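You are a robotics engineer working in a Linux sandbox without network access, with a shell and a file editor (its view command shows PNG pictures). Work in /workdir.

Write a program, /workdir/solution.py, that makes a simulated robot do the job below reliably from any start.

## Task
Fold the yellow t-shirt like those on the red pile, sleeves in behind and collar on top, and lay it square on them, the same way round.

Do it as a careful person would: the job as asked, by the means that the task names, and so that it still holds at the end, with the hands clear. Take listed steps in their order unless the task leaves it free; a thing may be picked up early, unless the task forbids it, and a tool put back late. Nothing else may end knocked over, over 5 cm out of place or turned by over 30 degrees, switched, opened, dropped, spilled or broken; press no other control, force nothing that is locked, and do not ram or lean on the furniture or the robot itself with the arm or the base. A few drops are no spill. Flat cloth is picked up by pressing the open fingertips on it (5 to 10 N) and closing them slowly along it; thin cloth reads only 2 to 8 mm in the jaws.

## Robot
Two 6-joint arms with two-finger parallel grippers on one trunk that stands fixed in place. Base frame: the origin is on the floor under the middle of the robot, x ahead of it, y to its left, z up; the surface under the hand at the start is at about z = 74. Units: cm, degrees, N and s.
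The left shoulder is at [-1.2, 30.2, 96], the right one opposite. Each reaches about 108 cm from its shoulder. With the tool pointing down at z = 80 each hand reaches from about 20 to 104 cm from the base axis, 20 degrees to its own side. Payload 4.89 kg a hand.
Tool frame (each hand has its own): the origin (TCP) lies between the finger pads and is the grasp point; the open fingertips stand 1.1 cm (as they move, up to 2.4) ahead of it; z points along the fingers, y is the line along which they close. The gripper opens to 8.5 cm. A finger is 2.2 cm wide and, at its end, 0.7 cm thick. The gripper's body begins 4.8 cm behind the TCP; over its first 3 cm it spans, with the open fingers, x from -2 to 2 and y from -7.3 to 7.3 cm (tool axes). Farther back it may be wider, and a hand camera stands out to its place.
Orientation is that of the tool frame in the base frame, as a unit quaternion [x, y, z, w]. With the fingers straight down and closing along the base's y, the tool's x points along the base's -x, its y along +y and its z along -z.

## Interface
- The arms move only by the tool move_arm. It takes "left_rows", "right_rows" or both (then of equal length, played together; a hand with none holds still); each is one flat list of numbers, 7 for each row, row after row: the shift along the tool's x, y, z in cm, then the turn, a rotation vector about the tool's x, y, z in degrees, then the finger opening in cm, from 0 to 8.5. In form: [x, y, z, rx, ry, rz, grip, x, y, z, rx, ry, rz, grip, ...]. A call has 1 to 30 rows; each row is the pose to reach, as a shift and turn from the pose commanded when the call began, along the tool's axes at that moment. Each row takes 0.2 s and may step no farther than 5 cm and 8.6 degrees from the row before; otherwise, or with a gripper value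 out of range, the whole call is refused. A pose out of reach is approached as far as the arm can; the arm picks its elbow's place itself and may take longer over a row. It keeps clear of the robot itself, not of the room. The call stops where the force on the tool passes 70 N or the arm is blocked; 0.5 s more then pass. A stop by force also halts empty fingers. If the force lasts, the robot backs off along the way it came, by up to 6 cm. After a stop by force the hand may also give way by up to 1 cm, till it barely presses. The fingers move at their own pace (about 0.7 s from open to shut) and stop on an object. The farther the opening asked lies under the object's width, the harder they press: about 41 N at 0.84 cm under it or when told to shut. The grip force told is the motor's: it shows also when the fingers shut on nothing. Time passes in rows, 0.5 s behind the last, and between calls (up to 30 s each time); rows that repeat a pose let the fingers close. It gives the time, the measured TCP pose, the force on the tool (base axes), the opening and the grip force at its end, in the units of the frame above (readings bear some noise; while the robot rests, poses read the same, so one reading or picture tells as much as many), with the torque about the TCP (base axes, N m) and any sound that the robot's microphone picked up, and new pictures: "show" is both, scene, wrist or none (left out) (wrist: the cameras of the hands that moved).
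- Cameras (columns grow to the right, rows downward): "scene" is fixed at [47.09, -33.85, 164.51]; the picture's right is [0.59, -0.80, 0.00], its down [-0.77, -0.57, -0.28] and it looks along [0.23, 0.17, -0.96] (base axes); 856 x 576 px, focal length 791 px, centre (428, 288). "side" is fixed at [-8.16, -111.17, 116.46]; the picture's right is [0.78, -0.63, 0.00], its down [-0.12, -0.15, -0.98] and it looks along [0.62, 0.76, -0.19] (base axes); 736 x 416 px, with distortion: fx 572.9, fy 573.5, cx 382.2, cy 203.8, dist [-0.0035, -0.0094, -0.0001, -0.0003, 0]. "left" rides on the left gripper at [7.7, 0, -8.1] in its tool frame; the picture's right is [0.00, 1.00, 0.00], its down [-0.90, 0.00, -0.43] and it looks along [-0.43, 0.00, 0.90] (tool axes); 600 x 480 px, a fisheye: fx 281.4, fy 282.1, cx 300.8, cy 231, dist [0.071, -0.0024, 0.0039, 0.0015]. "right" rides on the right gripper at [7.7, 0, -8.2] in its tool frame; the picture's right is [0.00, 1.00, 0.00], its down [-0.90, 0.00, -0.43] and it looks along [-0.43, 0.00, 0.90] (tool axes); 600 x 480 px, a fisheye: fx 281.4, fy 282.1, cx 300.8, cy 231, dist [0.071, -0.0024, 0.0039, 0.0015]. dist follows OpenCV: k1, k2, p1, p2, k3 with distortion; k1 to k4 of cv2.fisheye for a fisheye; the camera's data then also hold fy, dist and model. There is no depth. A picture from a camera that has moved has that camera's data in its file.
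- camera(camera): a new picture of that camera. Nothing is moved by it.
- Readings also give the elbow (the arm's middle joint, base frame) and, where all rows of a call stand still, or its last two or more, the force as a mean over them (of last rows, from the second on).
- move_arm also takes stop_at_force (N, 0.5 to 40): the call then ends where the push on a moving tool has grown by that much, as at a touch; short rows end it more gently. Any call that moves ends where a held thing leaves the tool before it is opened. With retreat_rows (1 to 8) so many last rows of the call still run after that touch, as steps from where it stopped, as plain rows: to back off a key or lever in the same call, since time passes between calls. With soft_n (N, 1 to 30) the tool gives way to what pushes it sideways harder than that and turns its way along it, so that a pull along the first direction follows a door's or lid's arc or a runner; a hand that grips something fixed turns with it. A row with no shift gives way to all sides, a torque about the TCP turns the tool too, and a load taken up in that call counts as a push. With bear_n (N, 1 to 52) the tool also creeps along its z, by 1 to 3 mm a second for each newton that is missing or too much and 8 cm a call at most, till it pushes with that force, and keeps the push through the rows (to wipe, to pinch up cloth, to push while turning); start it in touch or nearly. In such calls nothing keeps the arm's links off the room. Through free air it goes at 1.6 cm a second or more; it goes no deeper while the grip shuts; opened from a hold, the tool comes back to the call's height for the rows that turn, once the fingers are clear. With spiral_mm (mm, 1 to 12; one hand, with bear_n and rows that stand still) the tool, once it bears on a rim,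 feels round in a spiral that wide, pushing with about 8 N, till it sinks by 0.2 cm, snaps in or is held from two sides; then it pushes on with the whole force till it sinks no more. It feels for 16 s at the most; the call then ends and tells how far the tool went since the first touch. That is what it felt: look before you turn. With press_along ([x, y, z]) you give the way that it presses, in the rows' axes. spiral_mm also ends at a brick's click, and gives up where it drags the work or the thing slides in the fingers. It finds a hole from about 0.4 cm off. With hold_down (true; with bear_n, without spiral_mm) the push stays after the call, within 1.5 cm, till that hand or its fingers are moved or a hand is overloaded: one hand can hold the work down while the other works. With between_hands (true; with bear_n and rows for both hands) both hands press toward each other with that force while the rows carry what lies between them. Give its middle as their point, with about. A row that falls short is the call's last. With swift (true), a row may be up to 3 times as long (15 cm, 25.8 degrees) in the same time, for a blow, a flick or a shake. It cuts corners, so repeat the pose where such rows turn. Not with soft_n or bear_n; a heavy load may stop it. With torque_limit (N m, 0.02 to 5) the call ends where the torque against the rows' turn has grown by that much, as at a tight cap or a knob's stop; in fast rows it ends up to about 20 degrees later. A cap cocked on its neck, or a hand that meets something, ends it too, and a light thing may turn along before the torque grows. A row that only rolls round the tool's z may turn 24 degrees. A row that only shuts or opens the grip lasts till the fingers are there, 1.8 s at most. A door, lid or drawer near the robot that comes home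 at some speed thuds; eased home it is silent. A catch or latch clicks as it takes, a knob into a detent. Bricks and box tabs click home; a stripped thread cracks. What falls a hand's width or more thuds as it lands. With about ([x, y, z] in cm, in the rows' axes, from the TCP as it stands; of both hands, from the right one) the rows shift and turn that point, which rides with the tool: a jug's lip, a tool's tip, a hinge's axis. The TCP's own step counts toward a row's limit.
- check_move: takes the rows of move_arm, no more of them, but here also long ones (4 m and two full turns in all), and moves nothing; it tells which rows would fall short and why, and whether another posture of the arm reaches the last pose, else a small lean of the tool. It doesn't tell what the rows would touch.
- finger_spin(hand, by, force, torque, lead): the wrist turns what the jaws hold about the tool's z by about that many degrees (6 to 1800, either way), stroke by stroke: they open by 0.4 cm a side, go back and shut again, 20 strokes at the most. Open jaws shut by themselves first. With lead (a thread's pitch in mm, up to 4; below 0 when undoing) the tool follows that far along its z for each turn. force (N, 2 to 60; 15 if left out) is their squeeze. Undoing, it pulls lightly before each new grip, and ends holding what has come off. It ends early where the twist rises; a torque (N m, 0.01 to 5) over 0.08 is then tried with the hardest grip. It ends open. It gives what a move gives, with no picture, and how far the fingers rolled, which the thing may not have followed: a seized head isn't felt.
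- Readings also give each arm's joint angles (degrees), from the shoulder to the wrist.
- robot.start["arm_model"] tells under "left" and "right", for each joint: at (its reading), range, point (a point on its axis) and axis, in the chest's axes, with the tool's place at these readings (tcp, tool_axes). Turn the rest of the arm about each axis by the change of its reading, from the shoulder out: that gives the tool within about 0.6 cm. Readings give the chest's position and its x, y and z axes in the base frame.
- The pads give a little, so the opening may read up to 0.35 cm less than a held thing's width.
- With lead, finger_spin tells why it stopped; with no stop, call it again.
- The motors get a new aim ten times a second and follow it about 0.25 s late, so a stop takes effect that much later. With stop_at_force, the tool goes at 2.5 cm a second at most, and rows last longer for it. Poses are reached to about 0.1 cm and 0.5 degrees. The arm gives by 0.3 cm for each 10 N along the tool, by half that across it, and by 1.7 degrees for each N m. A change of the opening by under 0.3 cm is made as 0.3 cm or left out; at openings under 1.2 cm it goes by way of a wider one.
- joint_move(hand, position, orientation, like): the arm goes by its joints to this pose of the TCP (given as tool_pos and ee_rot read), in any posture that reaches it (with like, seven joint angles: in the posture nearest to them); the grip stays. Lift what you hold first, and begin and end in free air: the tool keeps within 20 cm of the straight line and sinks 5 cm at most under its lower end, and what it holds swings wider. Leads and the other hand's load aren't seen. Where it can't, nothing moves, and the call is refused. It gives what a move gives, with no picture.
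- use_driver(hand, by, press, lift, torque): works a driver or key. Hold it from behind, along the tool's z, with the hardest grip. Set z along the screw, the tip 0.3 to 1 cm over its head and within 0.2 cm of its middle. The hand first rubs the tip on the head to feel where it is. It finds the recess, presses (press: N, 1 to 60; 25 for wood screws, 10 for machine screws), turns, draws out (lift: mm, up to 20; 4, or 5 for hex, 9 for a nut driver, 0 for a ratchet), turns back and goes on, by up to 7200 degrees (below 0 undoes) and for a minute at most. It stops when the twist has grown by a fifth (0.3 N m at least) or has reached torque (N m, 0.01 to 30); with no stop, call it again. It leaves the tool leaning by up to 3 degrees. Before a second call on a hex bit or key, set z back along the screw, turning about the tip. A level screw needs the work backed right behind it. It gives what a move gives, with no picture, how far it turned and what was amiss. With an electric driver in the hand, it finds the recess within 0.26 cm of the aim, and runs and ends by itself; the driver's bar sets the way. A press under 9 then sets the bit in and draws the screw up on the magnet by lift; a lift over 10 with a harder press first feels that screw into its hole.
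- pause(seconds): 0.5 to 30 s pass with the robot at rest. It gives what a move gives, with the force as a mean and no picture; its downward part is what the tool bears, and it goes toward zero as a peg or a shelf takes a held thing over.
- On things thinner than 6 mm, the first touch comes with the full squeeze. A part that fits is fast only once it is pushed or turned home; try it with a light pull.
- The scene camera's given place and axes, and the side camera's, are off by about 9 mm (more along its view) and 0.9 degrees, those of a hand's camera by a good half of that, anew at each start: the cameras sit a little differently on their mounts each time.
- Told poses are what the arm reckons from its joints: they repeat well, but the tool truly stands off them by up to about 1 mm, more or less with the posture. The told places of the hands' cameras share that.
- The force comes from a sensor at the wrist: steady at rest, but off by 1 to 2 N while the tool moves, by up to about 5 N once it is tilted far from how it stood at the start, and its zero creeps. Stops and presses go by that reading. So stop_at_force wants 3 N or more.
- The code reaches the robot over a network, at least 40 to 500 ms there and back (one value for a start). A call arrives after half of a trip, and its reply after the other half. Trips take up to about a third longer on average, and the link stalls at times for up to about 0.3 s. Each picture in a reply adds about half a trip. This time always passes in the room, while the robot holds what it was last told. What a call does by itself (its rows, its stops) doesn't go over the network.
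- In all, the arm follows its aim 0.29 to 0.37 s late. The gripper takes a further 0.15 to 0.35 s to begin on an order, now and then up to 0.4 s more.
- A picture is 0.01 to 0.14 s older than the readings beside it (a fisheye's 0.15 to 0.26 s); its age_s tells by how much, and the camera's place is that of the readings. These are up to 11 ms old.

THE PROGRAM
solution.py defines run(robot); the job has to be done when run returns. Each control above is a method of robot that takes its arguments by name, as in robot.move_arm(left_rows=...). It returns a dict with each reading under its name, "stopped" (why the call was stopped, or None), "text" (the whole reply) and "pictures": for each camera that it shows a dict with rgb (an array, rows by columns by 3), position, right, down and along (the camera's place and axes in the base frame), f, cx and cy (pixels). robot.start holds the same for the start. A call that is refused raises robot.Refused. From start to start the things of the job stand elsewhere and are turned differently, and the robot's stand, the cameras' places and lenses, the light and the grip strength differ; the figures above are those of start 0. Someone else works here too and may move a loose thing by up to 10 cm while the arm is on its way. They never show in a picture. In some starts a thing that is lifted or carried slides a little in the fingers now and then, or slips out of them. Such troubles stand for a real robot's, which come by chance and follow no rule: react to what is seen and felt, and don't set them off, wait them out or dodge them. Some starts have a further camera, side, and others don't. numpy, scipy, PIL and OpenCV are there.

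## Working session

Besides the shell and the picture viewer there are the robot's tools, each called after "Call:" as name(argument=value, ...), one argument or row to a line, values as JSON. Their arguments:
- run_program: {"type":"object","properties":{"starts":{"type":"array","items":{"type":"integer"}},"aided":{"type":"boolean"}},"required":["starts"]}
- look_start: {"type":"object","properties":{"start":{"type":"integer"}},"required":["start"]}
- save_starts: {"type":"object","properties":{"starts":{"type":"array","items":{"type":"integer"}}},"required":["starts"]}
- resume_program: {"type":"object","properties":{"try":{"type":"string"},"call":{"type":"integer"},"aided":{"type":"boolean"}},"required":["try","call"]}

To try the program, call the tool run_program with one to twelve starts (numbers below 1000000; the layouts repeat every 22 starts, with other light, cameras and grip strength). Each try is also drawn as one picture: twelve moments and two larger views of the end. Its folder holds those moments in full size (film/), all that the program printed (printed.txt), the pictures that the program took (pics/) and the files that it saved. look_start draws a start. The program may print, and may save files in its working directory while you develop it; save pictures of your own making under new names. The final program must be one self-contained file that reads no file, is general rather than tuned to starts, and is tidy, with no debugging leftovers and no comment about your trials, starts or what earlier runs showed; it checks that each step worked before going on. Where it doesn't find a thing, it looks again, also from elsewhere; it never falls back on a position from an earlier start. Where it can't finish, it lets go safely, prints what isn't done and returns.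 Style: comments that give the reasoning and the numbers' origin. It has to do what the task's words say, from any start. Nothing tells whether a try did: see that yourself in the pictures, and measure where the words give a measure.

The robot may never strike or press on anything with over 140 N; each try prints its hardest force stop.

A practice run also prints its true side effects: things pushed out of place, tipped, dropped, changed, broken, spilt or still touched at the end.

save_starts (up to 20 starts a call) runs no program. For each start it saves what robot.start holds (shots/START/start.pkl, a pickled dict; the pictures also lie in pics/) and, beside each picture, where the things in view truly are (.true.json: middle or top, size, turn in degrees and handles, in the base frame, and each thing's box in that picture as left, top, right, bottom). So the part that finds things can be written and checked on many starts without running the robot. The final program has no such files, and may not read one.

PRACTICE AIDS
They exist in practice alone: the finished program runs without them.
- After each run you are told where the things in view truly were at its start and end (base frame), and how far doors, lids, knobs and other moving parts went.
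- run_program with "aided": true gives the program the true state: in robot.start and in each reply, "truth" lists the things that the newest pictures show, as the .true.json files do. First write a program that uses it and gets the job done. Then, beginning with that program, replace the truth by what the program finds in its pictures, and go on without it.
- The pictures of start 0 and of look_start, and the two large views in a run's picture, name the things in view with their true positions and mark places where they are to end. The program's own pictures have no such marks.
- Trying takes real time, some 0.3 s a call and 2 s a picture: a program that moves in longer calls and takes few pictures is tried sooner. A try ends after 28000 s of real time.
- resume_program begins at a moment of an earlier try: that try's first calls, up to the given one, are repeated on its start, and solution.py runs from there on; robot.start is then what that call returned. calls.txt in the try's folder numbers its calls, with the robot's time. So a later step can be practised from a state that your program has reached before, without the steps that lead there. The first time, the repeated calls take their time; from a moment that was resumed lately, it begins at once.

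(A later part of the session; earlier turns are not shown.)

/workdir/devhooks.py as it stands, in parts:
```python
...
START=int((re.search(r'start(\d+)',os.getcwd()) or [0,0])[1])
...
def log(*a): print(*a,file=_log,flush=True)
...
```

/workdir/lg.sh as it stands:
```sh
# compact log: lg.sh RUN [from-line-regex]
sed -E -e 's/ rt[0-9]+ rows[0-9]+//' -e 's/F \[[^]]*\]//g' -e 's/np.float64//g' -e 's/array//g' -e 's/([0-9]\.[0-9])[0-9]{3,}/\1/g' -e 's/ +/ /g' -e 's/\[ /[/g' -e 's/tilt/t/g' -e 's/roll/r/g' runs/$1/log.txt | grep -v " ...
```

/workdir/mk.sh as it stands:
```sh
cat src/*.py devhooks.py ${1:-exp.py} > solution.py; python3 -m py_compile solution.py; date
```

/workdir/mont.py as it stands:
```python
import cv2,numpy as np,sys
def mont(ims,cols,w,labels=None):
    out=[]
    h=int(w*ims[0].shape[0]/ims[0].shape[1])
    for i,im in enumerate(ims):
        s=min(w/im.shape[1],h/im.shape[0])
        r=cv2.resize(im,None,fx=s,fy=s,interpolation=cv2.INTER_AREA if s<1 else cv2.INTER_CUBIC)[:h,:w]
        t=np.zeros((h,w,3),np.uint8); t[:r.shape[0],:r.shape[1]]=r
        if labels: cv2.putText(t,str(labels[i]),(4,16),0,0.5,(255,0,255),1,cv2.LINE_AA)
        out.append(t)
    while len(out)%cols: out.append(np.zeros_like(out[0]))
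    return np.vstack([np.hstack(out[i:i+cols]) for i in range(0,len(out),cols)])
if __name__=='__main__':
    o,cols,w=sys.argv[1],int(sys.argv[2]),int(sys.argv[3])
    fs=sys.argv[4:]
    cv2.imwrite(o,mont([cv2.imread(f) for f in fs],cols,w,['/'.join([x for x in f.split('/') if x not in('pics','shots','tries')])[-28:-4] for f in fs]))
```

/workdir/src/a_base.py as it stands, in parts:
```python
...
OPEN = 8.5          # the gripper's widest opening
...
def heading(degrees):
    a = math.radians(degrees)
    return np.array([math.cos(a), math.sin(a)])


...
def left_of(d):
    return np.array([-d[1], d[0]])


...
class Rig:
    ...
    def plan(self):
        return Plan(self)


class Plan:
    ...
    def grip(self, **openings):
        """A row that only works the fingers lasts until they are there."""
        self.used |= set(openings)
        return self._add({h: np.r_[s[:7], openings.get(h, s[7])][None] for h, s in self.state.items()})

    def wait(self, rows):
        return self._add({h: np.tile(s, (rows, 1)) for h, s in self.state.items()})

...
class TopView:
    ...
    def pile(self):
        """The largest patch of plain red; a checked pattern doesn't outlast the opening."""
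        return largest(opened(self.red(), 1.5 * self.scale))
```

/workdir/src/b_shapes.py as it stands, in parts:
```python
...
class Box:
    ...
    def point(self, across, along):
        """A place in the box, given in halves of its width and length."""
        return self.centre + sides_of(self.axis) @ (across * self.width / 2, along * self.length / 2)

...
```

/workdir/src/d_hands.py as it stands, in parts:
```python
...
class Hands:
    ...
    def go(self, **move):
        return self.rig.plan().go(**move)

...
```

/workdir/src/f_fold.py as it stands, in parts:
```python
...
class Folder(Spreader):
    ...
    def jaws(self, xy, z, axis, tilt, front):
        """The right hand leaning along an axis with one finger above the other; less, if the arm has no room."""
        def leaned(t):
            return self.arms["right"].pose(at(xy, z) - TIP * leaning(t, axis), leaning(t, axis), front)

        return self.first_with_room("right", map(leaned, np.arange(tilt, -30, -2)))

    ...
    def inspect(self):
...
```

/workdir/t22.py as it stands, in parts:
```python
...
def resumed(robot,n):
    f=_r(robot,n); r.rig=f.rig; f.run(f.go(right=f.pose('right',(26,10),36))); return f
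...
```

Call:
run_program(
  starts=[168,160,165,174],
)

```text
start 168: the program ran to its end; ended at 234 s after 56 calls; force stops 0; side effects: none; picture: runs/061_start168/film.png
truly, at the start (base frame, cm): yellow t-shirt middle [79.8, -39.4, 76.6], its own corners (two of the hem, then the upper outer ends) [[74.2, -37.4, 74.6], [79.3, -35.7, 74.2], [78.3, -42.5, 74.1], [89.5, -28.5, 74.7]], the middle of its top edge [85.3, -39.3, 74.2], 20% lying open; folded red t-shirt middle [64.1, -69.4, 77.1], turned -115.0 degrees; folded red t-shirt middle [65.1, -70.3, 75.0], turned -117.0 degrees
truly, at the end (base frame, cm): yellow t-shirt middle [62.4, -68.9, 79.9], its own corners (two of the hem, then the upper outer ends) [[77.9, -68.6, 78.4], [73.1, -77.9, 80.1], [64.1, -64.0, 80.9], [62.1, -71.5, 80.5]], the middle of its top edge [72.1, -74.6, 79.7], 24% lying open; folded red t-shirt middle [64.1, -69.4, 77.1], turned -115.0 degrees; folded red t-shirt middle [65.1, -70.3, 75.0], turned -117.0 degrees; checked napkin middle [79.7, -99.1, 75.5], its own corners [[80.5, -94.4, 74.1], [89.0, -95.2, 74.1], [89.6, -106.0, 74.1], [66.2, -98.8, 74.1]], 33% lying open
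final [-1.2 -0.7  0.5  0.4] -1.9 1.0 {'its size': 1.9, 'its extent': 2.0, 'its edges': 1.2, 'its place': 1.5, 'a part that sticks out': 1.0, 'its corners': 2.3, 'creases': 1.9, 'a hidden front': 7.5, 'its collar': 1.2}
The yellow shirt lies folded on the pile.

start 160: the program ran to its end; ended at 218 s after 52 calls; force stops 0; side effects: none; picture: runs/061_start160/film.png
truly, at the start (base frame, cm): yellow t-shirt middle [68.6, -36.1, 76.6], its own corners (two of the hem, then the upper outer ends) [[62.9, -34.4, 74.6], [67.9, -32.4, 74.2], [67.2, -39.3, 74.1], [77.7, -24.7, 74.8]], the middle of its top edge [74.1, -35.7, 74.2], 20% lying open; folded red t-shirt middle [55.0, -69.9, 77.1], turned -141.0 degrees; folded red t-shirt middle [54.6, -71.5, 75.0], turned -143.0 degrees
truly, at the end (base frame, cm): yellow t-shirt middle [54.1, -69.4, 80.0], its own corners (two of the hem, then the upper outer ends) [[61.7, -78.5, 80.5], [59.4, -80.1, 79.3], [58.0, -67.1, 79.7], [52.9, -73.0, 79.6]], the middle of its top edge [59.3, -78.9, 82.0], 23% lying open; folded red t-shirt middle [54.9, -69.9, 77.1], turned -141.0 degrees; folded red t-shirt middle [54.6, -71.5, 75.0], turned -143.0 degrees; checked napkin middle [72.6, -99.1, 75.5], its own corners [[73.4, -94.4, 74.1], [81.9, -95.2, 74.1], [82.6, -106.0, 74.1], [59.1, -98.8, 74.1]], 33% lying open
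final [-0.8 -0.3 -0.5  0.1] -1.0 -0.4 {'its size': 1.0, 'its extent': 0.3, 'its edges': 0.8, 'its place': 0.9, 'a part that sticks out': 0.9, 'its corners': 2.3, 'creases': 2.8, 'a hidden front': 7.7, 'its collar': 1.2}
The yellow shirt lies folded on the pile.

start 165: the program ran to its end; ended at 218 s after 52 calls; force stops 0; side effects: none; picture: runs/061_start165/film.png
truly, at the start (base frame, cm): yellow t-shirt middle [77.2, -36.7, 76.6], its own corners (two of the hem, then the upper outer ends) [[72.1, -33.6, 74.6], [77.5, -32.9, 74.2], [75.1, -39.4, 74.1], [88.9, -28.0, 74.7]], the middle of its top edge [82.7, -37.7, 74.2], 20% lying open; folded red t-shirt middle [41.6, -69.4, 77.1], turned -160.0 degrees; folded red t-shirt middle [41.5, -70.3, 75.0], turned -162.0 degrees
truly, at the end (base frame, cm): yellow t-shirt middle [39.4, -64.2, 79.7], its own corners (two of the hem, then the upper outer ends) [[45.9, -74.3, 80.7], [43.9, -75.1, 78.4], [43.6, -63.3, 80.3], [38.1, -67.0, 80.3]], the middle of its top edge [43.6, -75.4, 79.9], 24% lying open; folded red t-shirt middle [41.5, -69.2, 77.1], turned -160.0 degrees; folded red t-shirt middle [41.5, -70.1, 75.0], turned -162.0 degrees
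final [-1.1 -0.8  4.1 -3.9] -1.9 0.2 {'its size': 1.9, 'its extent': 1.3, 'its edges': 4.1, 'its place': 5.3, 'a part that sticks out': 1.2, 'its corners': 2.7, 'creases': 1.0, 'a hidden front': 7.8, 'its collar': 1.8}
Not done: the yellow shirt doesn't lie neatly folded on the pile, as the shirt is on the pile, but not neat, for its edges and its place

start 174: the program ran to its end; ended at 275 s after 61 calls; force stops 0; side effects: none; picture: runs/061_start174/film.png
truly, at the start (base frame, cm): yellow t-shirt middle [82.3, -35.9, 76.6], its own corners (two of the hem, then the upper outer ends) [[76.3, -35.1, 74.6], [81.0, -32.4, 74.2], [81.4, -39.3, 74.1], [89.4, -23.2, 74.7]], the middle of its top edge [87.6, -34.6, 74.2], 21% lying open; folded red t-shirt middle [57.8, -72.6, 77.1], turned -103.0 degrees; folded red t-shirt middle [58.6, -73.5, 75.0], turned -106.0 degrees
truly, at the end (base frame, cm): yellow t-shirt middle [56.4, -72.2, 80.1], its own corners (two of the hem, then the upper outer ends) [[67.1, -70.9, 78.3], [63.3, -82.2, 79.2], [60.4, -68.3, 80.2], [58.4, -77.0, 80.7]], the middle of its top edge [67.2, -75.2, 79.1], 24% lying open; folded red t-shirt middle [57.8, -72.6, 77.1], turned -103.0 degrees; folded red t-shirt middle [58.6, -73.5, 75.0], turned -106.0 degrees; checked napkin middle [76.2, -95.6, 75.5], its own corners [[76.9, -90.8, 74.1], [85.4, -91.6, 74.1], [86.1, -102.5, 74.1], [62.6, -95.3, 74.1]], 33% lying open
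final [-0.5 -0.6  1.1  0.9] -1.1 2.0 {'its size': 2.0, 'its extent': 3.3, 'its edges': 1.1, 'its place': 2.2, 'a part that sticks out': 1.2, 'its corners': 3.2, 'creases': 3.5, 'a hidden front': 4.1, 'its collar': 0.0}
Not done: the yellow shirt doesn't lie neatly folded on the pile, as the shirt is on the pile, but not neat, for its extent
```

```bash
cd /workdir; python3 fin.py 061_start168 061_start160 061_start165 061_start174 2>&1 | tail -5; for r in runs/061*; do echo $r; sh lg.sh ${r#runs/} | grep -E "^(layout|strip|widths|packet|final|TROUBLE|   SHORT|shift)"; done; cat wing.py hv.py
```

```text
Traceback (most recent call last):
  File "/workdir/fin.py", line 17, in <module>
    print(R,'top %.1f'%(top-78.1),'ext',ext,'fill %.2f'%(cv2.contourArea(r.astype(np.float32))/np.prod(ext)),'dW %.1f dL %.1f turn %.0f'%tuple(v[:3]))
                        ^^^
NameError: name 'top' is not defined. Did you mean: 'Tip'?
runs/061_start160
layout [19.8 -16.7] 65.1 4.2 {-1: (28.6), 1: (29.4)} {-1: (11.1), 1: (12.3)} False 344.92
shift [0. -0. 0.] 8.9 9.6
layout [27.8 3.5] 89.2 0.6 {-1: (1.6), 1: (0.4)} {-1: (26.6), 1: (26.7)} False 1661.8
layout [35.2 2.5] 90.7 {-1: (0.3)} {-1: (25.9)} {'left': (8.6), 'right': (10.8)} {'left': (9.0), 'right': (9.6)}
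strip [34.3 25.8] 89.3 19.0 47.4 0.8 -1.3
widths 0.0 -0.5
packet [34.8 7.4] 88.6 20.0 20.9 0.3 edge 0.6 4.1 16.7
final [-0.8 -0.3 -0.5 0.1] -1.0 -0.4 -3.2 1.25
runs/061_start165
layout [4.7 -5.7] 51.9 5.3 {-1: (29.1), 1: (29.3)} {-1: (10.3), 1: (13.0)} False 341.04
shift [0. -0. 0.] 20.6 23.0
layout [28.5 3.7] 89.9 0.7 {-1: (0.9), 1: (0.7)} {-1: (26.6), 1: (26.8)} False 1713.88
layout [35.4 3. ] 89.6 {-1: (0.4)} {-1: (26.0)} {'left': (8.9), 'right': (10.9)} {'left': (9.1), 'right': (9.7)}
strip [35.5 26.6] 87.7 18.6 47.6 1.1 -1.7
widths -0.4 -1.1
packet [34.5 6.3] 87.3 19.6 21.6 0.4 edge -0.1 4.7 16.8
final [-1.1 -0.8 4.1 -3.9] -1.8 0.2 0.5 1.75
runs/061_start168
layout [18.7 -12. ] 64.4 4.6 {-1: (28.4), 1: (28.7)} {-1: (11.5), 1: (12.1)} False 349.16
shift [4.5 -1.6 0. ] -0.4 3.1
layout [35.9 3.6] 95.4 1.6 {-1: (2.3), 1: (2.3)} {-1: (26.1), 1: (26.6)} False 1639.36
shift [4.5 -1.6 0. ] -0.4 3.1
layout [36.7 4.4] 97.9 1.2 {-1: (0.8), 1: (1.5)} {-1: (26.4), 1: (27.4)} False 1732.48
layout [38.2 4.2] 92.4 {-1: (0.7)} {-1: (27.5)} {'left': (10.7), 'right': (8.3)} {'left': (9.1), 'right': (9.6)}
strip [36.3 27.9] 96.3 18.8 47.1 0.6 -2.8
widths -1.9 -1.3
packet [38.4 7. ] 94.3 18.4 22.3 0.6 edge -0.6 3.9 18.3
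final [-1.2 -0.7 0.5 0.4] -1.9 0.9 -0.7 1.25
runs/061_start174
layout [22. -10.2] 74.8 3.6 {-1: (27.7), 1: (28.9)} {-1: (12.4), 1: (11.0)} False 351.76
shift [1. -0.3 0. ] 6.7 7.8
layout [27.7 3.2] 89.0 0.6 {-1: (1.5), 1: (2.7)} {-1: (25.0), 1: (27.2)} False 1623.48
shift [1. -0.3 0. ] 6.7 7.8
layout [28.4 3.3] 90.1 0.9 {-1: (0.8), 1: (3.1)} {-1: (26.2), 1: (27.4)} False 1690.88
shift [1. -0.3 0. ] 6.7 7.8
layout [28.2 3.1] 90.3 0.8 {-1: (0.8), 1: (2.4)} {-1: (26.7), 1: (27.6)} False 1734.84
layout [38.3 2.6] 93.3 {-1: (0.6)} {-1: (26.4)} {'left': (7.8), 'right': (9.6)} {'left': (9.1), 'right': (9.7)}
strip [35.8 26. ] 93.2 19.2 47.2 0.4 -2.5
widths -0.6 -1.1
packet [37.1 6.2] 92.5 20.0 22.0 1.0 edge -0.4 4.7 17.2
final [-0.5 -0.6 1.1 0.9] -1.0 1.9 -2.3 0.0
"""packet view, clamp, hover and final picture for every stacking"""
from dev import *
import sys,re
src=open('prof.py').read(); exec(src[src.index('def mask_of'):src.index('np.set_printoptions')])
def arr(s): return [np.array([float(x) for x in m.replace(',',' ').split()]) for m in re.findall(r'\[([^\[\]]*)\]',s)]
ims=[];lab=[]
for R in sys.argv[1:]:
    fs=sorted(glob.glob(f'runs/{R}/top*.png'),key=lambda f:int(f.split('top')[1][:-4])); sh=[cv2.imread(f).shape[:2] for f in fs]
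    packs=[fs[i] for i,s in enumerate(sh) if s==(416,544) and sh[i-1]==(448,448) and i>1]
    fr=np.load(f'runs/{R}/frame.npz'); P=sorted(glob.glob(f'runs/{R}/pics/*_right.png'))
    cams=[json.load(open(p[:-4]+'.json')) for p in P]; zs=[((np.array(c['position'])-fr['o'])@fr['f']) for c in cams]
    clamps=[i for i,q in enumerate(zs) if q[1]<-5 and q[2]<10]
    L=open(f'runs/{R}/log.txt').read().split('\n'); k=0
    for n,l in enumerate(L):
        if l.startswith('strip'): sa=float(l.split(']')[1].split()[0])
        if l.startswith('packet') and packs:
            f=packs.pop(0); T=[x for x in L[n:] if re.match(r't\d',x)]
            if not clamps or len(T)<2 or 'TROUBLE' in L[n+1]: continue
            i=clamps.pop(0); tip=arr(T[1])[2]; a=float(l.split(']')[1].split()[0]); ax=heading(a)
            m=mask_of(f); ys,xs=np.nonzero(m); pts=np.c_[xs,ys]/8+(-4,-16); loc=(pts-tip[:2])@sides_of(ax)
            b=Box(ring_of(m,8)+(-4,-16),ax)
            def lr(y): x=loc[abs(loc[:,1]-y)<0.5,0]; return np.array([x.min(),x.max()])
            im=cv2.imread(P[i+1]); bb,g,r=[im[...,c].astype(float)+2 for c in range(3)]
            y=largest(opened((bb/g<0.5)&(r/g<1.6)&(g>30),2)[:290]); yy,xx=np.nonzero(y)
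            print(R[:3]+R[9:].rjust(4),'clamp %.1f strip %+.1f box %+.1f com %+.1f'%(a,sa-a,angle_of(b.axis)-a,loc[:,0].mean()),lr(-2),lr(2),lr(7),lr(12),'wing',xx[yy<240].max()-300,yy.min())
            v=cv2.imread(f); c=((tip[:2]+6*ax-(-4,-16))*8); v=cv2.getRectSubPix(v,(240,240),(float(c[0]),416-float(c[1])))
            p0=(int(120-6*8*ax[0]),int(120+6*8*ax[1])); cv2.line(v,p0,(int(120+80*ax[0]),int(120-80*ax[1])),(255,0,0),1)
            fin=cv2.imread(P[i+2])[0:280,160:440][::-1,::-1] if i+2<len(P) else v*0
            ims+=[v,im[:400,120:520],fin]; lab+=[R.replace('_start','s'),'','']
cv2.imwrite('v/a.png',mont([cv2.resize(np.ascontiguousarray(i),(210,210),interpolation=cv2.INTER_AREA) for i in ims],9,210,lab))
"""hv.py RUN.. : clamp, hover and final pictures of the right camera"""
import sys,glob,cv2
from mont import mont
rows=[[],[],[]];labs=[[],[],[]]
for r in sys.argv[1:]:
    fs=sorted(glob.glob(f'runs/{r}/pics/*_right.png'))[-3:]
    for k,f in enumerate(fs):
        im=cv2.imread(f); rows[k].append(im[:, 60:540] if k<2 else cv2.resize(im[0:280,160:440],(480,480))); labs[k].append(r.replace('_start','s')+' '+f[-13:-10])
n=len(sys.argv)-1
cv2.imwrite('v/a.png',mont(sum(rows,[]),n,min(400,1900//n),sum(labs,[])))
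```

```bash
cd /workdir && sed -i "s/L=open(f'runs\/{R}\/log.txt').read().split('\\\\n'); ang=None/L=open(f'runs\/{R}\/log.txt').read().split('\\\\n'); ang=None; top=78.1/" fin.py && python3 fin.py 061_start168 061_start160 061_start165 061_start174 && cp v/a.png v/b.png && python3 hv.py 061_start168 061_start160 061_start165 061_start174; sh lg.sh 061_start165 | tail -14;  sh lg.sh 061_start160 | tail -12
```

```text
061_start168 top 0.0 ext [19.73 25.46] fill 0.85 dW -1.9 dL 1.0 turn -1
061_start160 top 0.0 ext [20.6  23.75] fill 0.84 dW -1.0 dL -0.4 turn -3
061_start165 top 0.0 ext [18.96 24.52] fill 0.87 dW -1.9 dL 0.2 turn 1
061_start174 top 0.0 ext [20.93 26.92] fill 0.78 dW -1.1 dL 2.0 turn -2
t175.7 l [30.1 -48. 34. ] t0 r-16 w8.52 r [44.9 15. 30.1] t0 r-32 w8.52 
t178.7 l [30.1 -48. 34. ] t0 r-16 w8.52 r [78.3 27.9 27.7] t0 r8 w8.52 
pile 3.7 [78.3 21.9] 65.8 20.3 22.9
t182.7 l [30.1 -48. 34. ] t0 r-16 w8.52 r [26. 10. 36.1] t0 r-49 w8.52 
packet [34.5 6.3] 87.3 19.6 21.6 0.4 edge -0.1 4.7 16.8
t189.5 l [30.1 -48. 34. ] t0 r-16 w8.52 r [34.2 0.4 2.7] t73 r28 w8.52 
t191.5 l [30.1 -48. 34. ] t0 r-16 w8.52 r [34.2 0.4 2.7] t73 r29 w0.72 
t196.7 l [30.1 -48. 34. ] t0 r-16 w8.52 r [34.9 16.3 21.9] t0 r47 w0.64 
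t205.1 l [30.1 -48. 34. ] t0 r-16 w8.52 r [83.9 34.7 24.6] t0 r-101 w0.64 
follow [322.3 295.4] [0. 0.]
t209.4 l [30.1 -48. 34. ] t0 r-16 w8.52 r [75.5 15.7 5.5] t32 r-114 w0.68 
t213.6 l [30.1 -48. 34. ] t0 r-16 w8.52 r [71.9 7.6 18. ] t11 r-116 w3.04 
t217.9 l [30.1 -48. 34. ] t0 r-16 w8.52 r [78.3 25. 29.6] t0 r8 w8.52 
final [-1.1 -0.8 4.1 -3.9] -1.8 0.2 0.5 1.75
pile 4.0 [70.5 32.2] 84.6 20.1 22.8
t183.5 l [30. -48.1 33.7] t0 r-18 w8.52 r [26. 9.9 36.1] t0 r-49 w8.52 
packet [34.8 7.4] 88.6 20.0 20.9 0.3 edge 0.6 4.1 16.7
t190.5 l [30. -48.1 33.7] t0 r-18 w8.52 r [34.5 1. 2.8] t72 r32 w8.52 
t192.5 l [30. -48.1 33.7] t0 r-18 w8.52 r [34.5 1. 2.8] t73 r32 w0.68 
t198.3 l [30. -48.1 33.7] t0 r-18 w8.52 r [35. 17.2 21.7] t0 r48 w0.65 
t206.5 l [30. -48.1 33.7] t0 r-18 w8.52 r [71.8 46.2 24.8] t0 r-95 w0.65 
follow [388.3 360.9] [0. 0.]
t210.8 l [30. -48.1 33.7] t0 r-18 w8.52 r [69.8 25.3 5.6] t49 r-99 w0.65 
t213.9 l [30. -48.1 33.7] t0 r-18 w8.52 r [68.9 15.3 16.1] t20 r-102 w3.04 
t217.8 l [30. -48.1 33.7] t0 r-18 w8.52 r [70.6 35.3 30. ] t0 r-1 w8.52 
final [-0.8 -0.3 -0.5 0.1] -1.0 -0.4 -3.2 1.25
```

View /workdir/v/b.png

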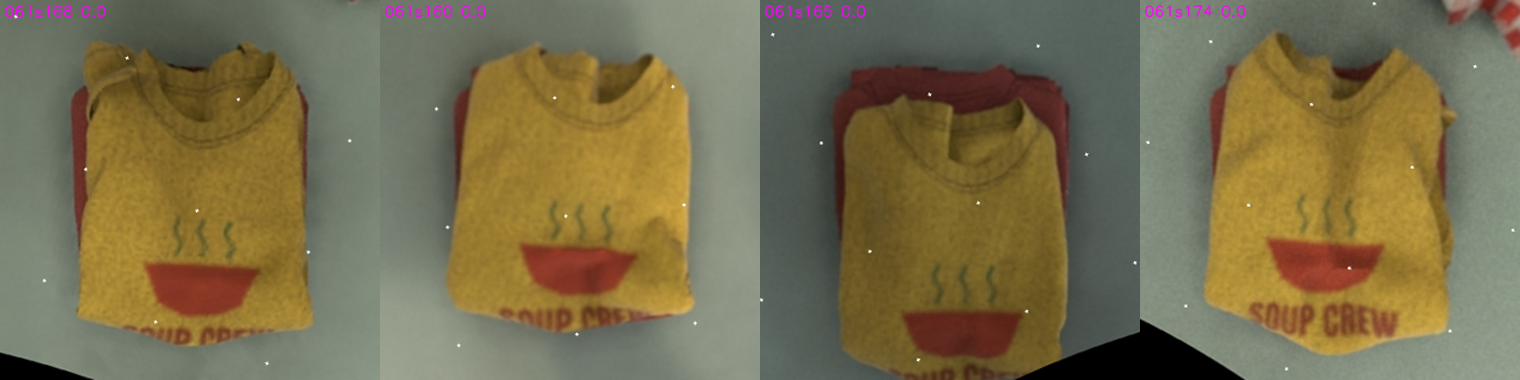

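View /workdir/runs/061_start165/film.png

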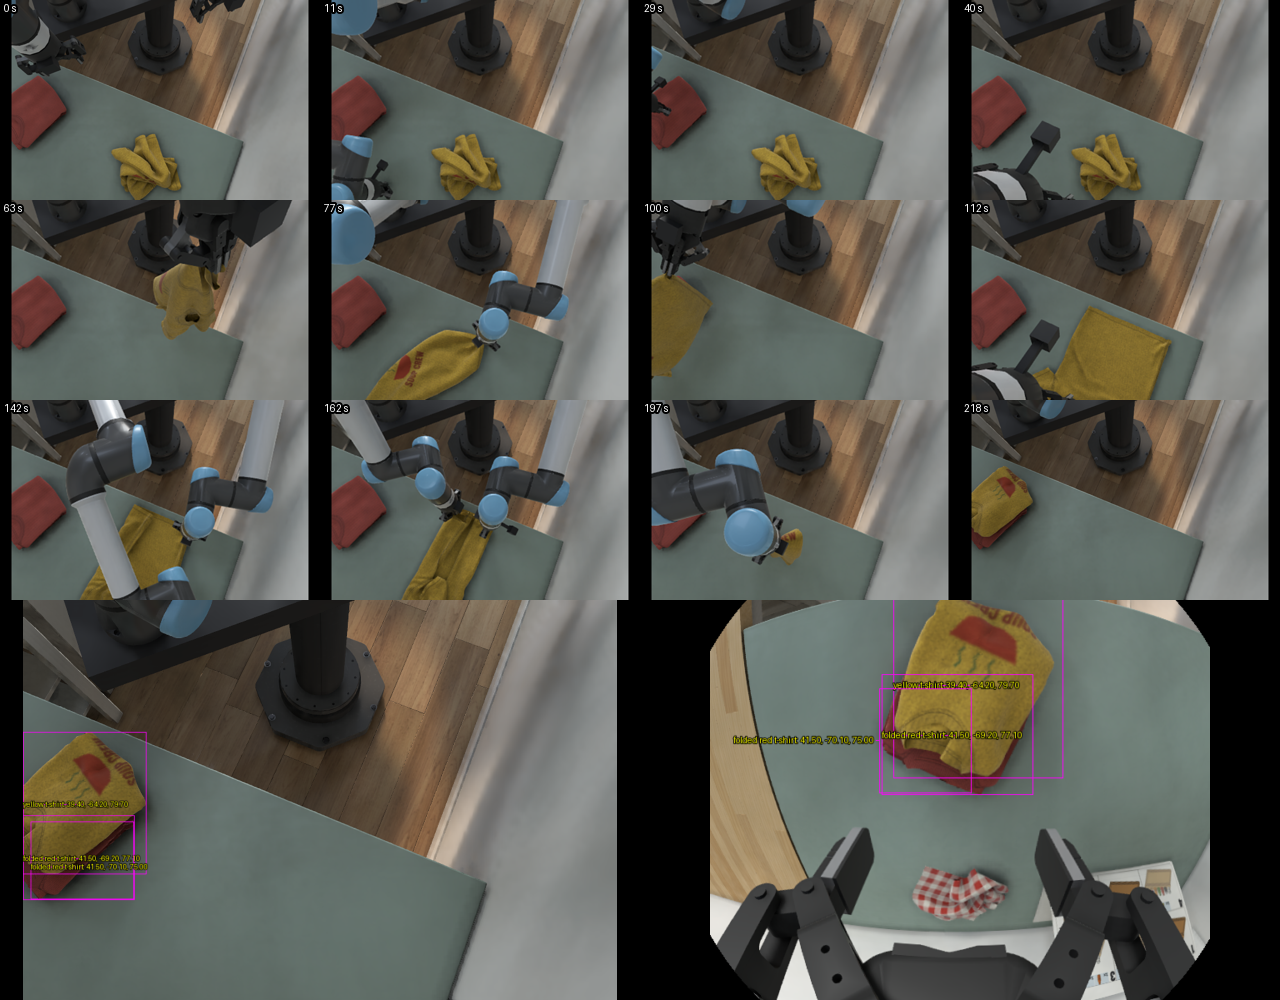

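```bash
cd /workdir && cat exp_base.py exp1.py; tail -9 runs/061_start165/calls.txt | cut -c1-200; grep -l "t3[0-9] r" runs/*/log.txt >/dev/null; for r in runs/04[7-9]* runs/05* runs/06*; do a=$(sh lg.sh ${r#runs/} | grep -B4 "^final" | grep -E "^t" | sed -n 2p | sed -E 's/.* r \[/[/'); b=$(grep ^final $r/log.txt | head -1 | cut -c1-40); [ -n "$b" ] && echo $r $a $b; done
```

```text
SRC={138:('053_start138',87.56),143:('053_start143',88.2),130:('051_start130',86.6),151:('053_start151',82.5)}
_k=[0]
def snap(f,tag):
    r=f.rig.robot; _k[0]+=1
    cv2.imwrite('obs%02d_%s.png'%(_k[0],tag),r.camera(camera='right')['pictures']['right']['rgb'][...,::-1])
def begin(robot):
    name,a=SRC[START]; f=resumed(robot,name); f.axis=heading(a)
    f.look_at=lambda *a,**k:None
    spot,axis,hang=f.find_clamp(); del f.look_at
    return f,spot,axis,hang
def clamp(f,spot,axis):
    side=left_of(axis)
    before,*scoop=(f.jaws(spot+x*axis,z,axis,73,side) for x,z in ((-7,-2),(1.1,-0.9),(0,2.7)))
    f.run(f.go(right=[f.jaws(spot-12*axis,20,axis,35,side),before],ease=2).go(right=scoop[0],speed=12).wait(1).go(right=scoop[1],speed=10).wait(1).grip(right=0.0))
    snap(f,'clamp')
def end(f):
    try: f.inspect()
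    except Trouble as t: print(t)
LEAN=15
def lay(self,hang):
    pile, top = self.pile, self.pile_top
    def above(run, z, tilt):
        return self.jaws(pile.point(0, 1) - pile.axis * run, top + z, pile.axis, tilt, -left_of(pile.axis))
    hover = above(-2.2, hang + 4, LEAN)
    here=self.tips('right')
    # turn about the vertical with the lean kept in the packet's frame
    a0=angle_of(self.lift_axis)+180; a1=angle_of(pile.axis)
    path=[self.jaws(here[:2]+(hover[:2]-here[:2])*s,top+hang+4,heading(a0+(a1-a0)*s),LEAN,-left_of(heading(a0+(a1-a0)*s))) for s in np.linspace(0,1,7)[1:-1]]
    log('rolls',self.rig.pose('right')[6],[p[6] for p in path],hover[6])
    self.run(self.go(right=path+[hover], ease=6).wait(2), look=True)
    arc = ((-0.07, 0.97, LEAN), (0.15, 0.9, 20), (0.38, 0.78, 35), (0.62, 0.6, 48), (0.85, 0.36, 50))
    path = [above(run * hang, z * hang, tilt) for run, z, tilt in arc] + [above(hang + 1.5, 1.5, 50)]
    self.run(self.go(right=path, speed=14, ease=2))
    self.run(self.rig.plan().grip(right=3.0).go(right=[above(pile.length + 3.5, 4, 44), above(pile.length + 5.5, 12, 20)], speed=12))
def run(robot):
    f,spot,axis,hang=begin(robot); side=left_of(axis); clamp(f,spot,axis); f.lift_axis=axis
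    lift=((0.06,0.3,45),(0.24,0.5,12),(0.55,0.68,-25),(0.85,0.88,-22),(0.95,1.0,-LEAN),(0.95,1.3,-LEAN))
    f.run(f.go(right=[f.jaws(spot+x*hang*axis,z*hang,axis,t,side) for x,z,t in lift],speed=14,ease=2)); snap(f,'up')
    lay(f,hang); end(f)
44 182.7 s move_arm
45 189.5 s move_arm
46 191.5 s move_arm
47 196.7 s move_arm
48 203.5 s move_arm
49 205.1 s move_arm
50 209.4 s move_arm
51 213.6 s move_arm
52 217.9 s move_arm
runs/047_start67 [80.4 0.7 15.7] t12 r-65 w3.00 final [-1.6 -1.2 0.2 2. ] -2.724222855
runs/048_start102 [74. 17.6 16. ] t20 r-68 w3.01 final [-2.4 -0.7 -1. 0.9] -3.133417544
runs/049_start104 [81.7 13.3 16.1] t18 r-32 w2.99 final [-0.5 -0.7 -0.1 -0.1] -1.197780461
runs/049_start106 [75.6 6.2 16.1] t1 r-78 w3.04 final [-0.1 -0.5 1. -0.4] -0.593155728
runs/050_start119 [73.8 6.4 16.1] t19 r-107 w3.01 final [-1.1 -1.1 -0.2 0.6] -2.249987512
runs/050_start124 [74.4 16.6 15.9] t20 r-67 w3.00 final [-0.6 -1.1 -1.2 1.1] -1.681227018
runs/050_start129 [80.9 16.1 16. ] t19 r-66 w3.04 final [-1.7 -0.3 -0.3 -0.4] -1.957647371
runs/050_start130 [83.5 20.4 15.9] t20 r-39 w2.96 final [-1.1 -0.1 0.6 -0.3] -1.161594673
runs/051_start119 [73.8 6.4 15.9] t19 r-107 w3.01 final [-0.4 -0.6 -0.5 1.5] -0.967524302
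runs/051_start124 [74.3 16.5 16. ] t20 r-67 w2.96 final [-1.8 -0.4 -0.7 1.2] -2.156093993
runs/051_start129 [80.7 15.5 16. ] t20 r-66 w2.97 final [-2. -1.4 -1.5 2. ] -3.028842225
runs/051_start130 [83.4 20.4 16. ] t20 r-39 w3.01 final [-1. 0.9 -0.5 0.4] 0.3828983327
runs/052_start116 [68.2 14.2 16.1] t19 r-101 w2.96 final [-1. -2.7 -2.2 2.9] -2.630407892
runs/052_start129 [80.9 15.6 16. ] t20 r-66 w2.99 final [-0.9 -0.4 -0.1 0.3] -1.364886407
runs/053_start138 [67.4 14.4 16. ] t20 r-102 w3.04 final [-1.1 -0.1 -1.1 0.5] -0.847077948
runs/053_start143 [71. 6.4 16.2] t7 r-116 w2.97 final [-1.4 0.6 0.5 0.6] -0.785746876
runs/053_start146 [74. 15.6 16.1] t20 r-68 w3.04 final [-1.3 -0.6 1. 1.5] -1.886257838
runs/053_start151 [80.3 14.8 16.1] t20 r-67 w2.99 final [-0.9 0.4 0.5 -0.6] -0.510023437
runs/057_start138 [67.4 14.5 16. ] t19 r-103 w3.00 final [-1.4 0.1 -0.1 0.9] -1.183622650
runs/058_start138 [68.4 24.3 5.7] t49 r-99 w0.65 final [-1. -2.1 -0.7 1. ] -3.105754920
runs/059_start130 [78.2 28.7 5.6] t50 r-48 w0.51 final [-1.3 0.8 0.1 1.2] -0.523389151
runs/060_start143 [74.9 15.2 5.8] t30 r-113 w0.68 final [-2.4 -2.2 5.5 -8.7] -4.642906617
runs/061_start160 [68.9 15.3 16.1] t20 r-102 w3.04 final [-0.8 -0.3 -0.5 0.1] -1.013715738
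runs/061_start165 [71.9 7.6 18. ] t11 r-116 w3.04 final [-1.1 -0.8 4.1 -3.9] -1.873574629
runs/061_start168 [75.3 14.2 16.1] t20 r-67 w2.97 final [-1.2 -0.7 0.5 0.4] -1.941160958
runs/061_start174 [84.3 20.2 16.2] t20 r-39 w3.00 final [-0.5 -0.6 1.1 0.9] -1.051756645
```

```bash
cd /workdir && cat > exp2_base.py <<'E'
SRC={165:('061_start165',16.8),174:('061_start174',17.2),160:('061_start160',16.7),168:('061_start168',18.3)}
_k=[0]
def snap(f,tag,cams=('right',)):
    r=f.rig.robot; _k[0]+=1
    for c in cams:
        try: cv2.imwrite('obs%02d_%s_%s.png'%(_k[0],tag,c),r.camera(camera=c)['pictures'][c]['rgb'][...,::-1])
        except Exception as e: log('nocam',c,e)
def begin(robot):
    name,hang=SRC[START]; f=resumed(robot,name); pile,top=f.pile,f.pile_top
    def above(run, z, tilt):
        return f.jaws(pile.point(0, 1) - pile.axis * run, top + z, pile.axis, tilt, -left_of(pile.axis))
    return f,hang,above
def end(f):
    try: f.inspect()
    except Trouble as t: print(t)
def tilt_of(p): return math.degrees(math.acos(-p[5]))
E
cat > exp2.py <<'E'
def run(robot):
    f,hang,above=begin(robot); C=('right','scene')
    arc = ((-0.09, 0.97, 0), (0.15, 0.9, 15), (0.38, 0.78, 35), (0.62, 0.6, 48), (0.85, 0.36, 50))
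    path = [above(run * hang, z * hang, tilt) for run, z, tilt in arc] + [above(hang + 1.5, 1.5, 50)]
    f.run(f.go(right=path, speed=14, ease=2)); snap(f,'down',C)
    f.run(f.rig.plan().grip(right=3.0)); snap(f,'open',C)
    for s in (2.8,5.6,8.4):
        run, z = (hang + 1.5, 1.5) + s * heading(68 - tilt_of(path[-1]))
        f.run(f.go(right=above(run,z,44),speed=12)); snap(f,'back%d'%s,C)
    f.run(f.go(right=above(run+2,z+8,20),speed=12)); snap(f,'up',C)
    end(f)
E
cat exp2_base.py exp2.py > exp.py; sh mk.sh exp.py
```

```text
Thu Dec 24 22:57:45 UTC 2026
```

Call:
resume_program(
  try="061_start165",
  call=49,
)

```text
start 165: the program ran to its end; ended at 224 s after 19 calls; force stops 0; side effects: none; picture: runs/062_start165/film.png
truly, at the start (base frame, cm): yellow t-shirt middle [77.2, -36.7, 76.6], its own corners (two of the hem, then the upper outer ends) [[72.1, -33.6, 74.6], [77.5, -32.9, 74.2], [75.1, -39.4, 74.1], [88.9, -28.0, 74.7]], the middle of its top edge [82.7, -37.7, 74.2], 20% lying open; folded red t-shirt middle [41.6, -69.4, 77.1], turned -160.0 degrees; folded red t-shirt middle [41.5, -70.3, 75.0], turned -162.0 degrees
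truly, at the end (base frame, cm): yellow t-shirt middle [39.6, -64.8, 79.8], its own corners (two of the hem, then the upper outer ends) [[46.0, -75.0, 80.9], [44.2, -75.6, 78.5], [43.7, -63.9, 80.4], [38.4, -67.6, 80.3]], the middle of its top edge [43.9, -76.0, 79.6], 24% lying open; folded red t-shirt middle [41.5, -69.4, 77.1], turned -160.0 degrees; folded red t-shirt middle [41.5, -70.2, 75.0], turned -162.0 degrees
final [-1.1 -0.7  3.7 -3.3] -1.8 0.4 {'its size': 1.8, 'its extent': 1.5, 'its edges': 3.7, 'its place': 5.0, 'a part that sticks out': 1.3, 'its corners': 2.6, 'creases': 0.6, 'a hidden front': 6.0, 'its collar': 1.5}
the shirt is on the pile, but not neat, for its edges and its place
```

```bash
cd /workdir && cat > ov2.py <<'E'
import sys,glob,cv2
from mont import mont
r=sys.argv[1]
A=sorted(glob.glob(f'runs/{r}/obs*_right.png')); B=sorted(glob.glob(f'runs/{r}/obs*_scene.png'))
x0,y0,x1,y1=map(int,(sys.argv[2] if len(sys.argv)>2 else '0,120,240,360').split(','))
ims=[cv2.imread(f)[:,60:540] for f in A]+[cv2.resize(cv2.imread(f)[y0:y1,x0:x1],(480,480)) for f in B]
cv2.imwrite('v/a.png',mont(ims,len(A),min(400,1900//len(A)),[f.split('obs')[1][:-4] for f in A+B]))
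E
python3 ov2.py 062_start165; sh lg.sh 062_start165
```

```text
t208.8 l [30.1 -48. 34. ] t0 r-16 w8.52 r [75.6 15.9 5.5] t33 r-113 w0.68 
t211.8 l [30.1 -48. 34. ] t0 r-16 w8.52 r [75.6 15.9 5.7] t33 r-114 w3.04 
t213.4 l [30.1 -48. 34. ] t0 r-16 w8.52 r [74.5 13.5 6.4] t24 r-114 w3.04 
t215.0 l [30.1 -48. 34. ] t0 r-16 w8.52 r [73.6 11.6 8.6] t21 r-115 w3.04 
t216.8 l [30.1 -48. 34. ] t0 r-16 w8.52 r [72.7 9.5 10.2] t15 r-117 w3.04 
t218.8 l [30.1 -48. 34. ] t0 r-16 w8.52 r [71.9 7.7 18.1] t12 r-117 w3.04 
t223.6 l [30.1 -48. 34. ] t0 r-16 w8.52 r [78.2 25. 29.6] t0 r8 w8.52 
final [-1.1 -0.7 3.7 -3.3] -1.8 0.4 0.2 1.5
```

View /workdir/v/a.png

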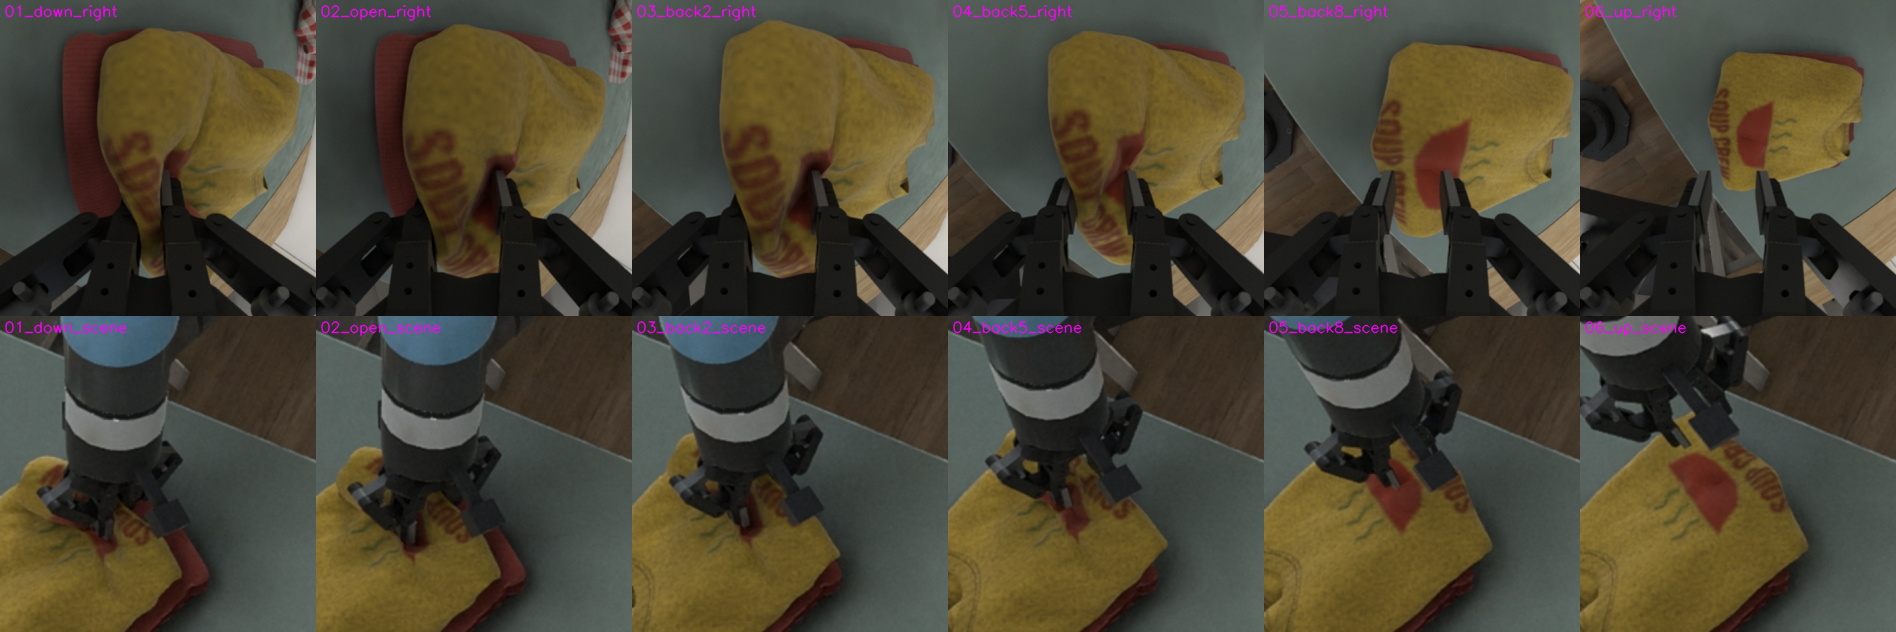

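```bash
cd /workdir && cat > exp2.py <<'E'
def run(robot):
    f,hang,above=begin(robot); C=('right','scene')
    arc = ((-0.09, 0.97, 0), (0.15, 0.9, 15), (0.38, 0.78, 35), (0.62, 0.6, 48), (0.85, 0.36, 50))
    path = [above(run * hang, z * hang, tilt) for run, z, tilt in arc] + [above(hang + 1.5, 1.5, 50)]
    f.run(f.go(right=path, speed=14, ease=2)); snap(f,'down',C)
    tilt=tilt_of(path[-1])
    free=(hang+1.5,1.5)+1.8*heading(180-tilt)
    f.run(f.rig.plan().grip(right=3.0).go(right=above(*free,tilt),grip=7.5,speed=5).wait(2)); snap(f,'open',C)
    for s in (4,8):
        run, z = free + s * heading(68 - tilt)
        f.run(f.go(right=above(run,z,44),speed=12)); snap(f,'back%d'%s,C)
    f.run(f.go(right=above(run+2,z+8,20),speed=12)); snap(f,'up',C)
    end(f)
E
cat exp2_base.py exp2.py > exp.py; sh mk.sh exp.py
```

```text
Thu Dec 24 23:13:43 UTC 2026
```

Call:
resume_program(
  try="061_start165",
  call=49,
)

```text
start 165: the program ran to its end; ended at 223 s after 16 calls; force stops 0; side effects: none; picture: runs/063_start165/film.png
truly, at the start (base frame, cm): yellow t-shirt middle [77.2, -36.7, 76.6], its own corners (two of the hem, then the upper outer ends) [[72.1, -33.6, 74.6], [77.5, -32.9, 74.2], [75.1, -39.4, 74.1], [88.9, -28.0, 74.7]], the middle of its top edge [82.7, -37.7, 74.2], 20% lying open; folded red t-shirt middle [41.6, -69.4, 77.1], turned -160.0 degrees; folded red t-shirt middle [41.5, -70.3, 75.0], turned -162.0 degrees
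truly, at the end (base frame, cm): yellow t-shirt middle [39.5, -64.3, 79.6], its own corners (two of the hem, then the upper outer ends) [[46.3, -74.2, 80.8], [44.2, -75.6, 78.7], [43.6, -63.4, 80.4], [38.2, -67.2, 80.3]], the middle of its top edge [43.8, -75.5, 79.5], 24% lying open; folded red t-shirt middle [41.5, -69.3, 77.1], turned -160.0 degrees; folded red t-shirt middle [41.5, -70.1, 75.0], turned -162.0 degrees
final [-1.1 -0.8  4.1 -3.6] -1.9 0.5 {'its size': 1.9, 'its extent': 1.7, 'its edges': 4.1, 'its place': 5.3, 'a part that sticks out': 1.2, 'its corners': 2.8, 'creases': 0.6, 'a hidden front': 7.7, 'its collar': 0.0}
the shirt is on the pile, but not neat, for its edges and its place
```

```bash
cd /workdir; python3 ov2.py 063_start165; sh lg.sh 063_start165
```

```text
t208.8 l [30.1 -48. 34. ] t0 r-16 w8.52 r [75.6 15.9 5.5] t33 r-114 w0.68 
t212.5 l [30.1 -48. 34. ] t0 r-16 w8.52 r [76. 17. 5.9] t31 r-112 w7.51 
t214.3 l [30.1 -48. 34. ] t0 r-16 w8.52 r [74.8 14.2 8.5] t28 r-114 w7.51 
t216.0 l [30.1 -48. 34. ] t0 r-16 w8.52 r [73.5 11.3 10.9] t19 r-115 w7.51 
t218.0 l [30.1 -48. 34. ] t0 r-16 w8.52 r [72.7 9.3 18.9] t16 r-117 w7.51 
t222.9 l [30.1 -48. 34. ] t0 r-16 w8.52 r [78.2 25. 29.6] t0 r8 w8.52 
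final [-1.1 -0.8 4.1 -3.6] -1.9 0.4 1.0 0.0
```

View /workdir/v/a.png

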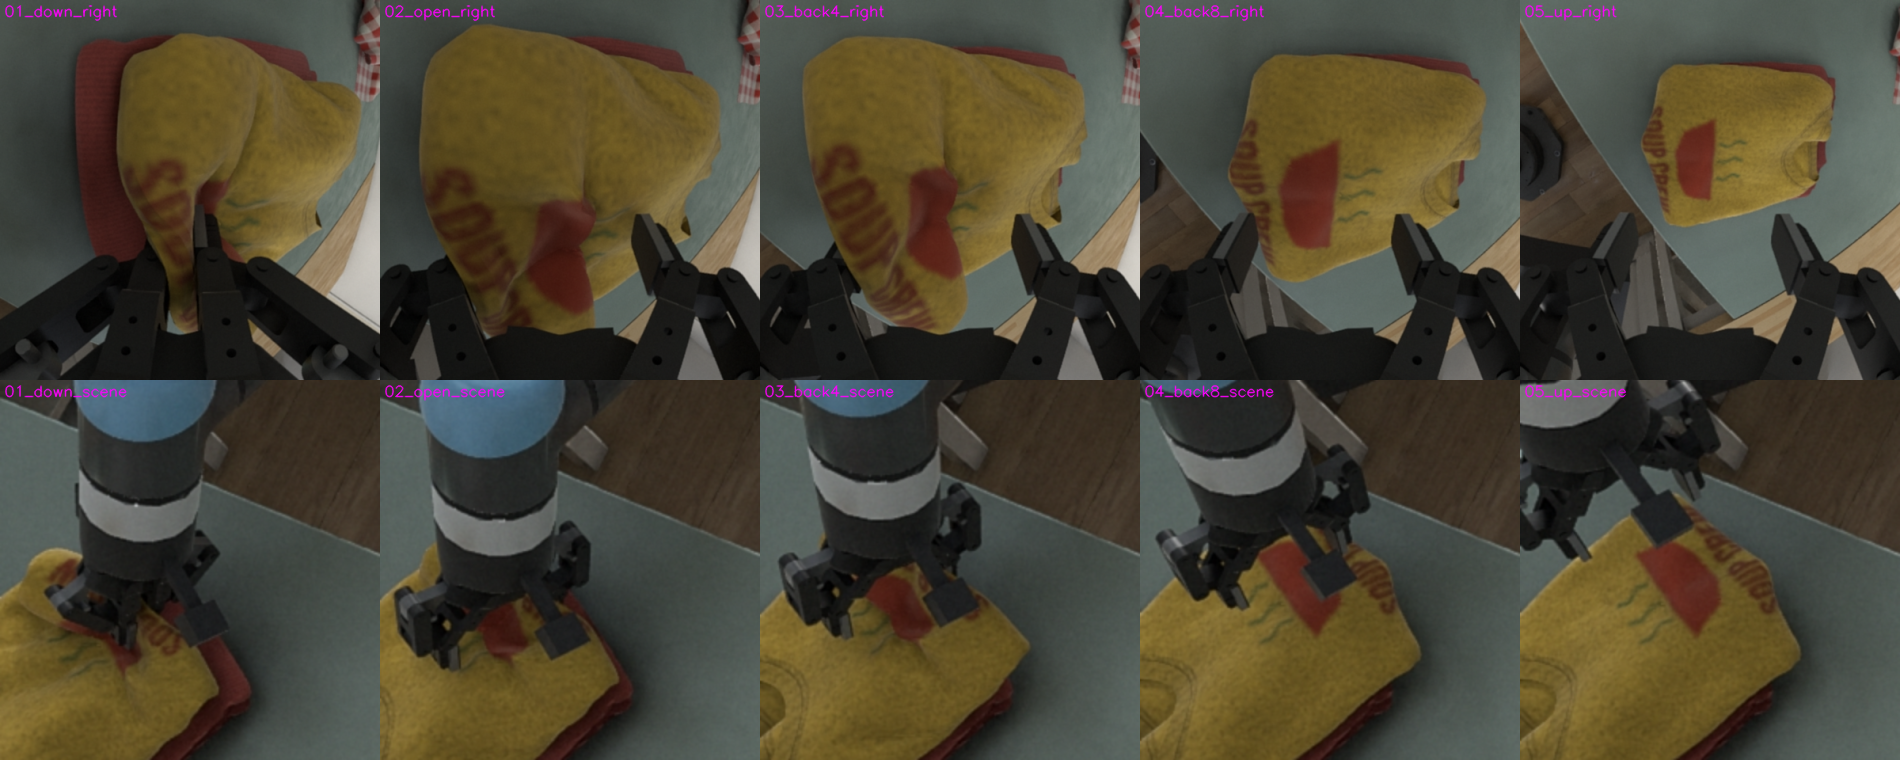

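```bash
cd /workdir && cat > exp2.py <<'E'
def run(robot):
    f,hang,above=begin(robot); C=('right','scene')
    arc = ((-0.09, 0.97, 0), (0.15, 0.9, 15), (0.38, 0.78, 35), (0.62, 0.6, 48), (0.85, 0.36, 50))
    path = [above(run * hang, z * hang, tilt) for run, z, tilt in arc] + [above(hang + 1.5, 1.5, 50)]
    f.run(f.go(right=path, speed=14, ease=2)); snap(f,'down',C)
    tilt=tilt_of(path[-1]); t=math.radians(tilt)
    z=0.7+OPEN/2*math.sin(t)-1.3*math.cos(t)
    f.run(f.rig.plan().grip(right=3.0).go(right=above(hang+1.5,z,tilt),grip=OPEN,speed=3).wait(2)); snap(f,'open',C)
    f.run(f.go(right=above(hang+4.5,z,tilt),speed=12)); snap(f,'back3',C)
    f.run(f.go(right=above(hang+8,z+0.8,tilt),speed=12)); snap(f,'back6',C)
    f.run(f.go(right=above(hang+9,12,20),speed=12)); snap(f,'up',C)
    end(f)
E
cat exp2_base.py exp2.py > exp.py; sh mk.sh exp.py
```

```text
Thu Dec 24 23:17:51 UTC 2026
```

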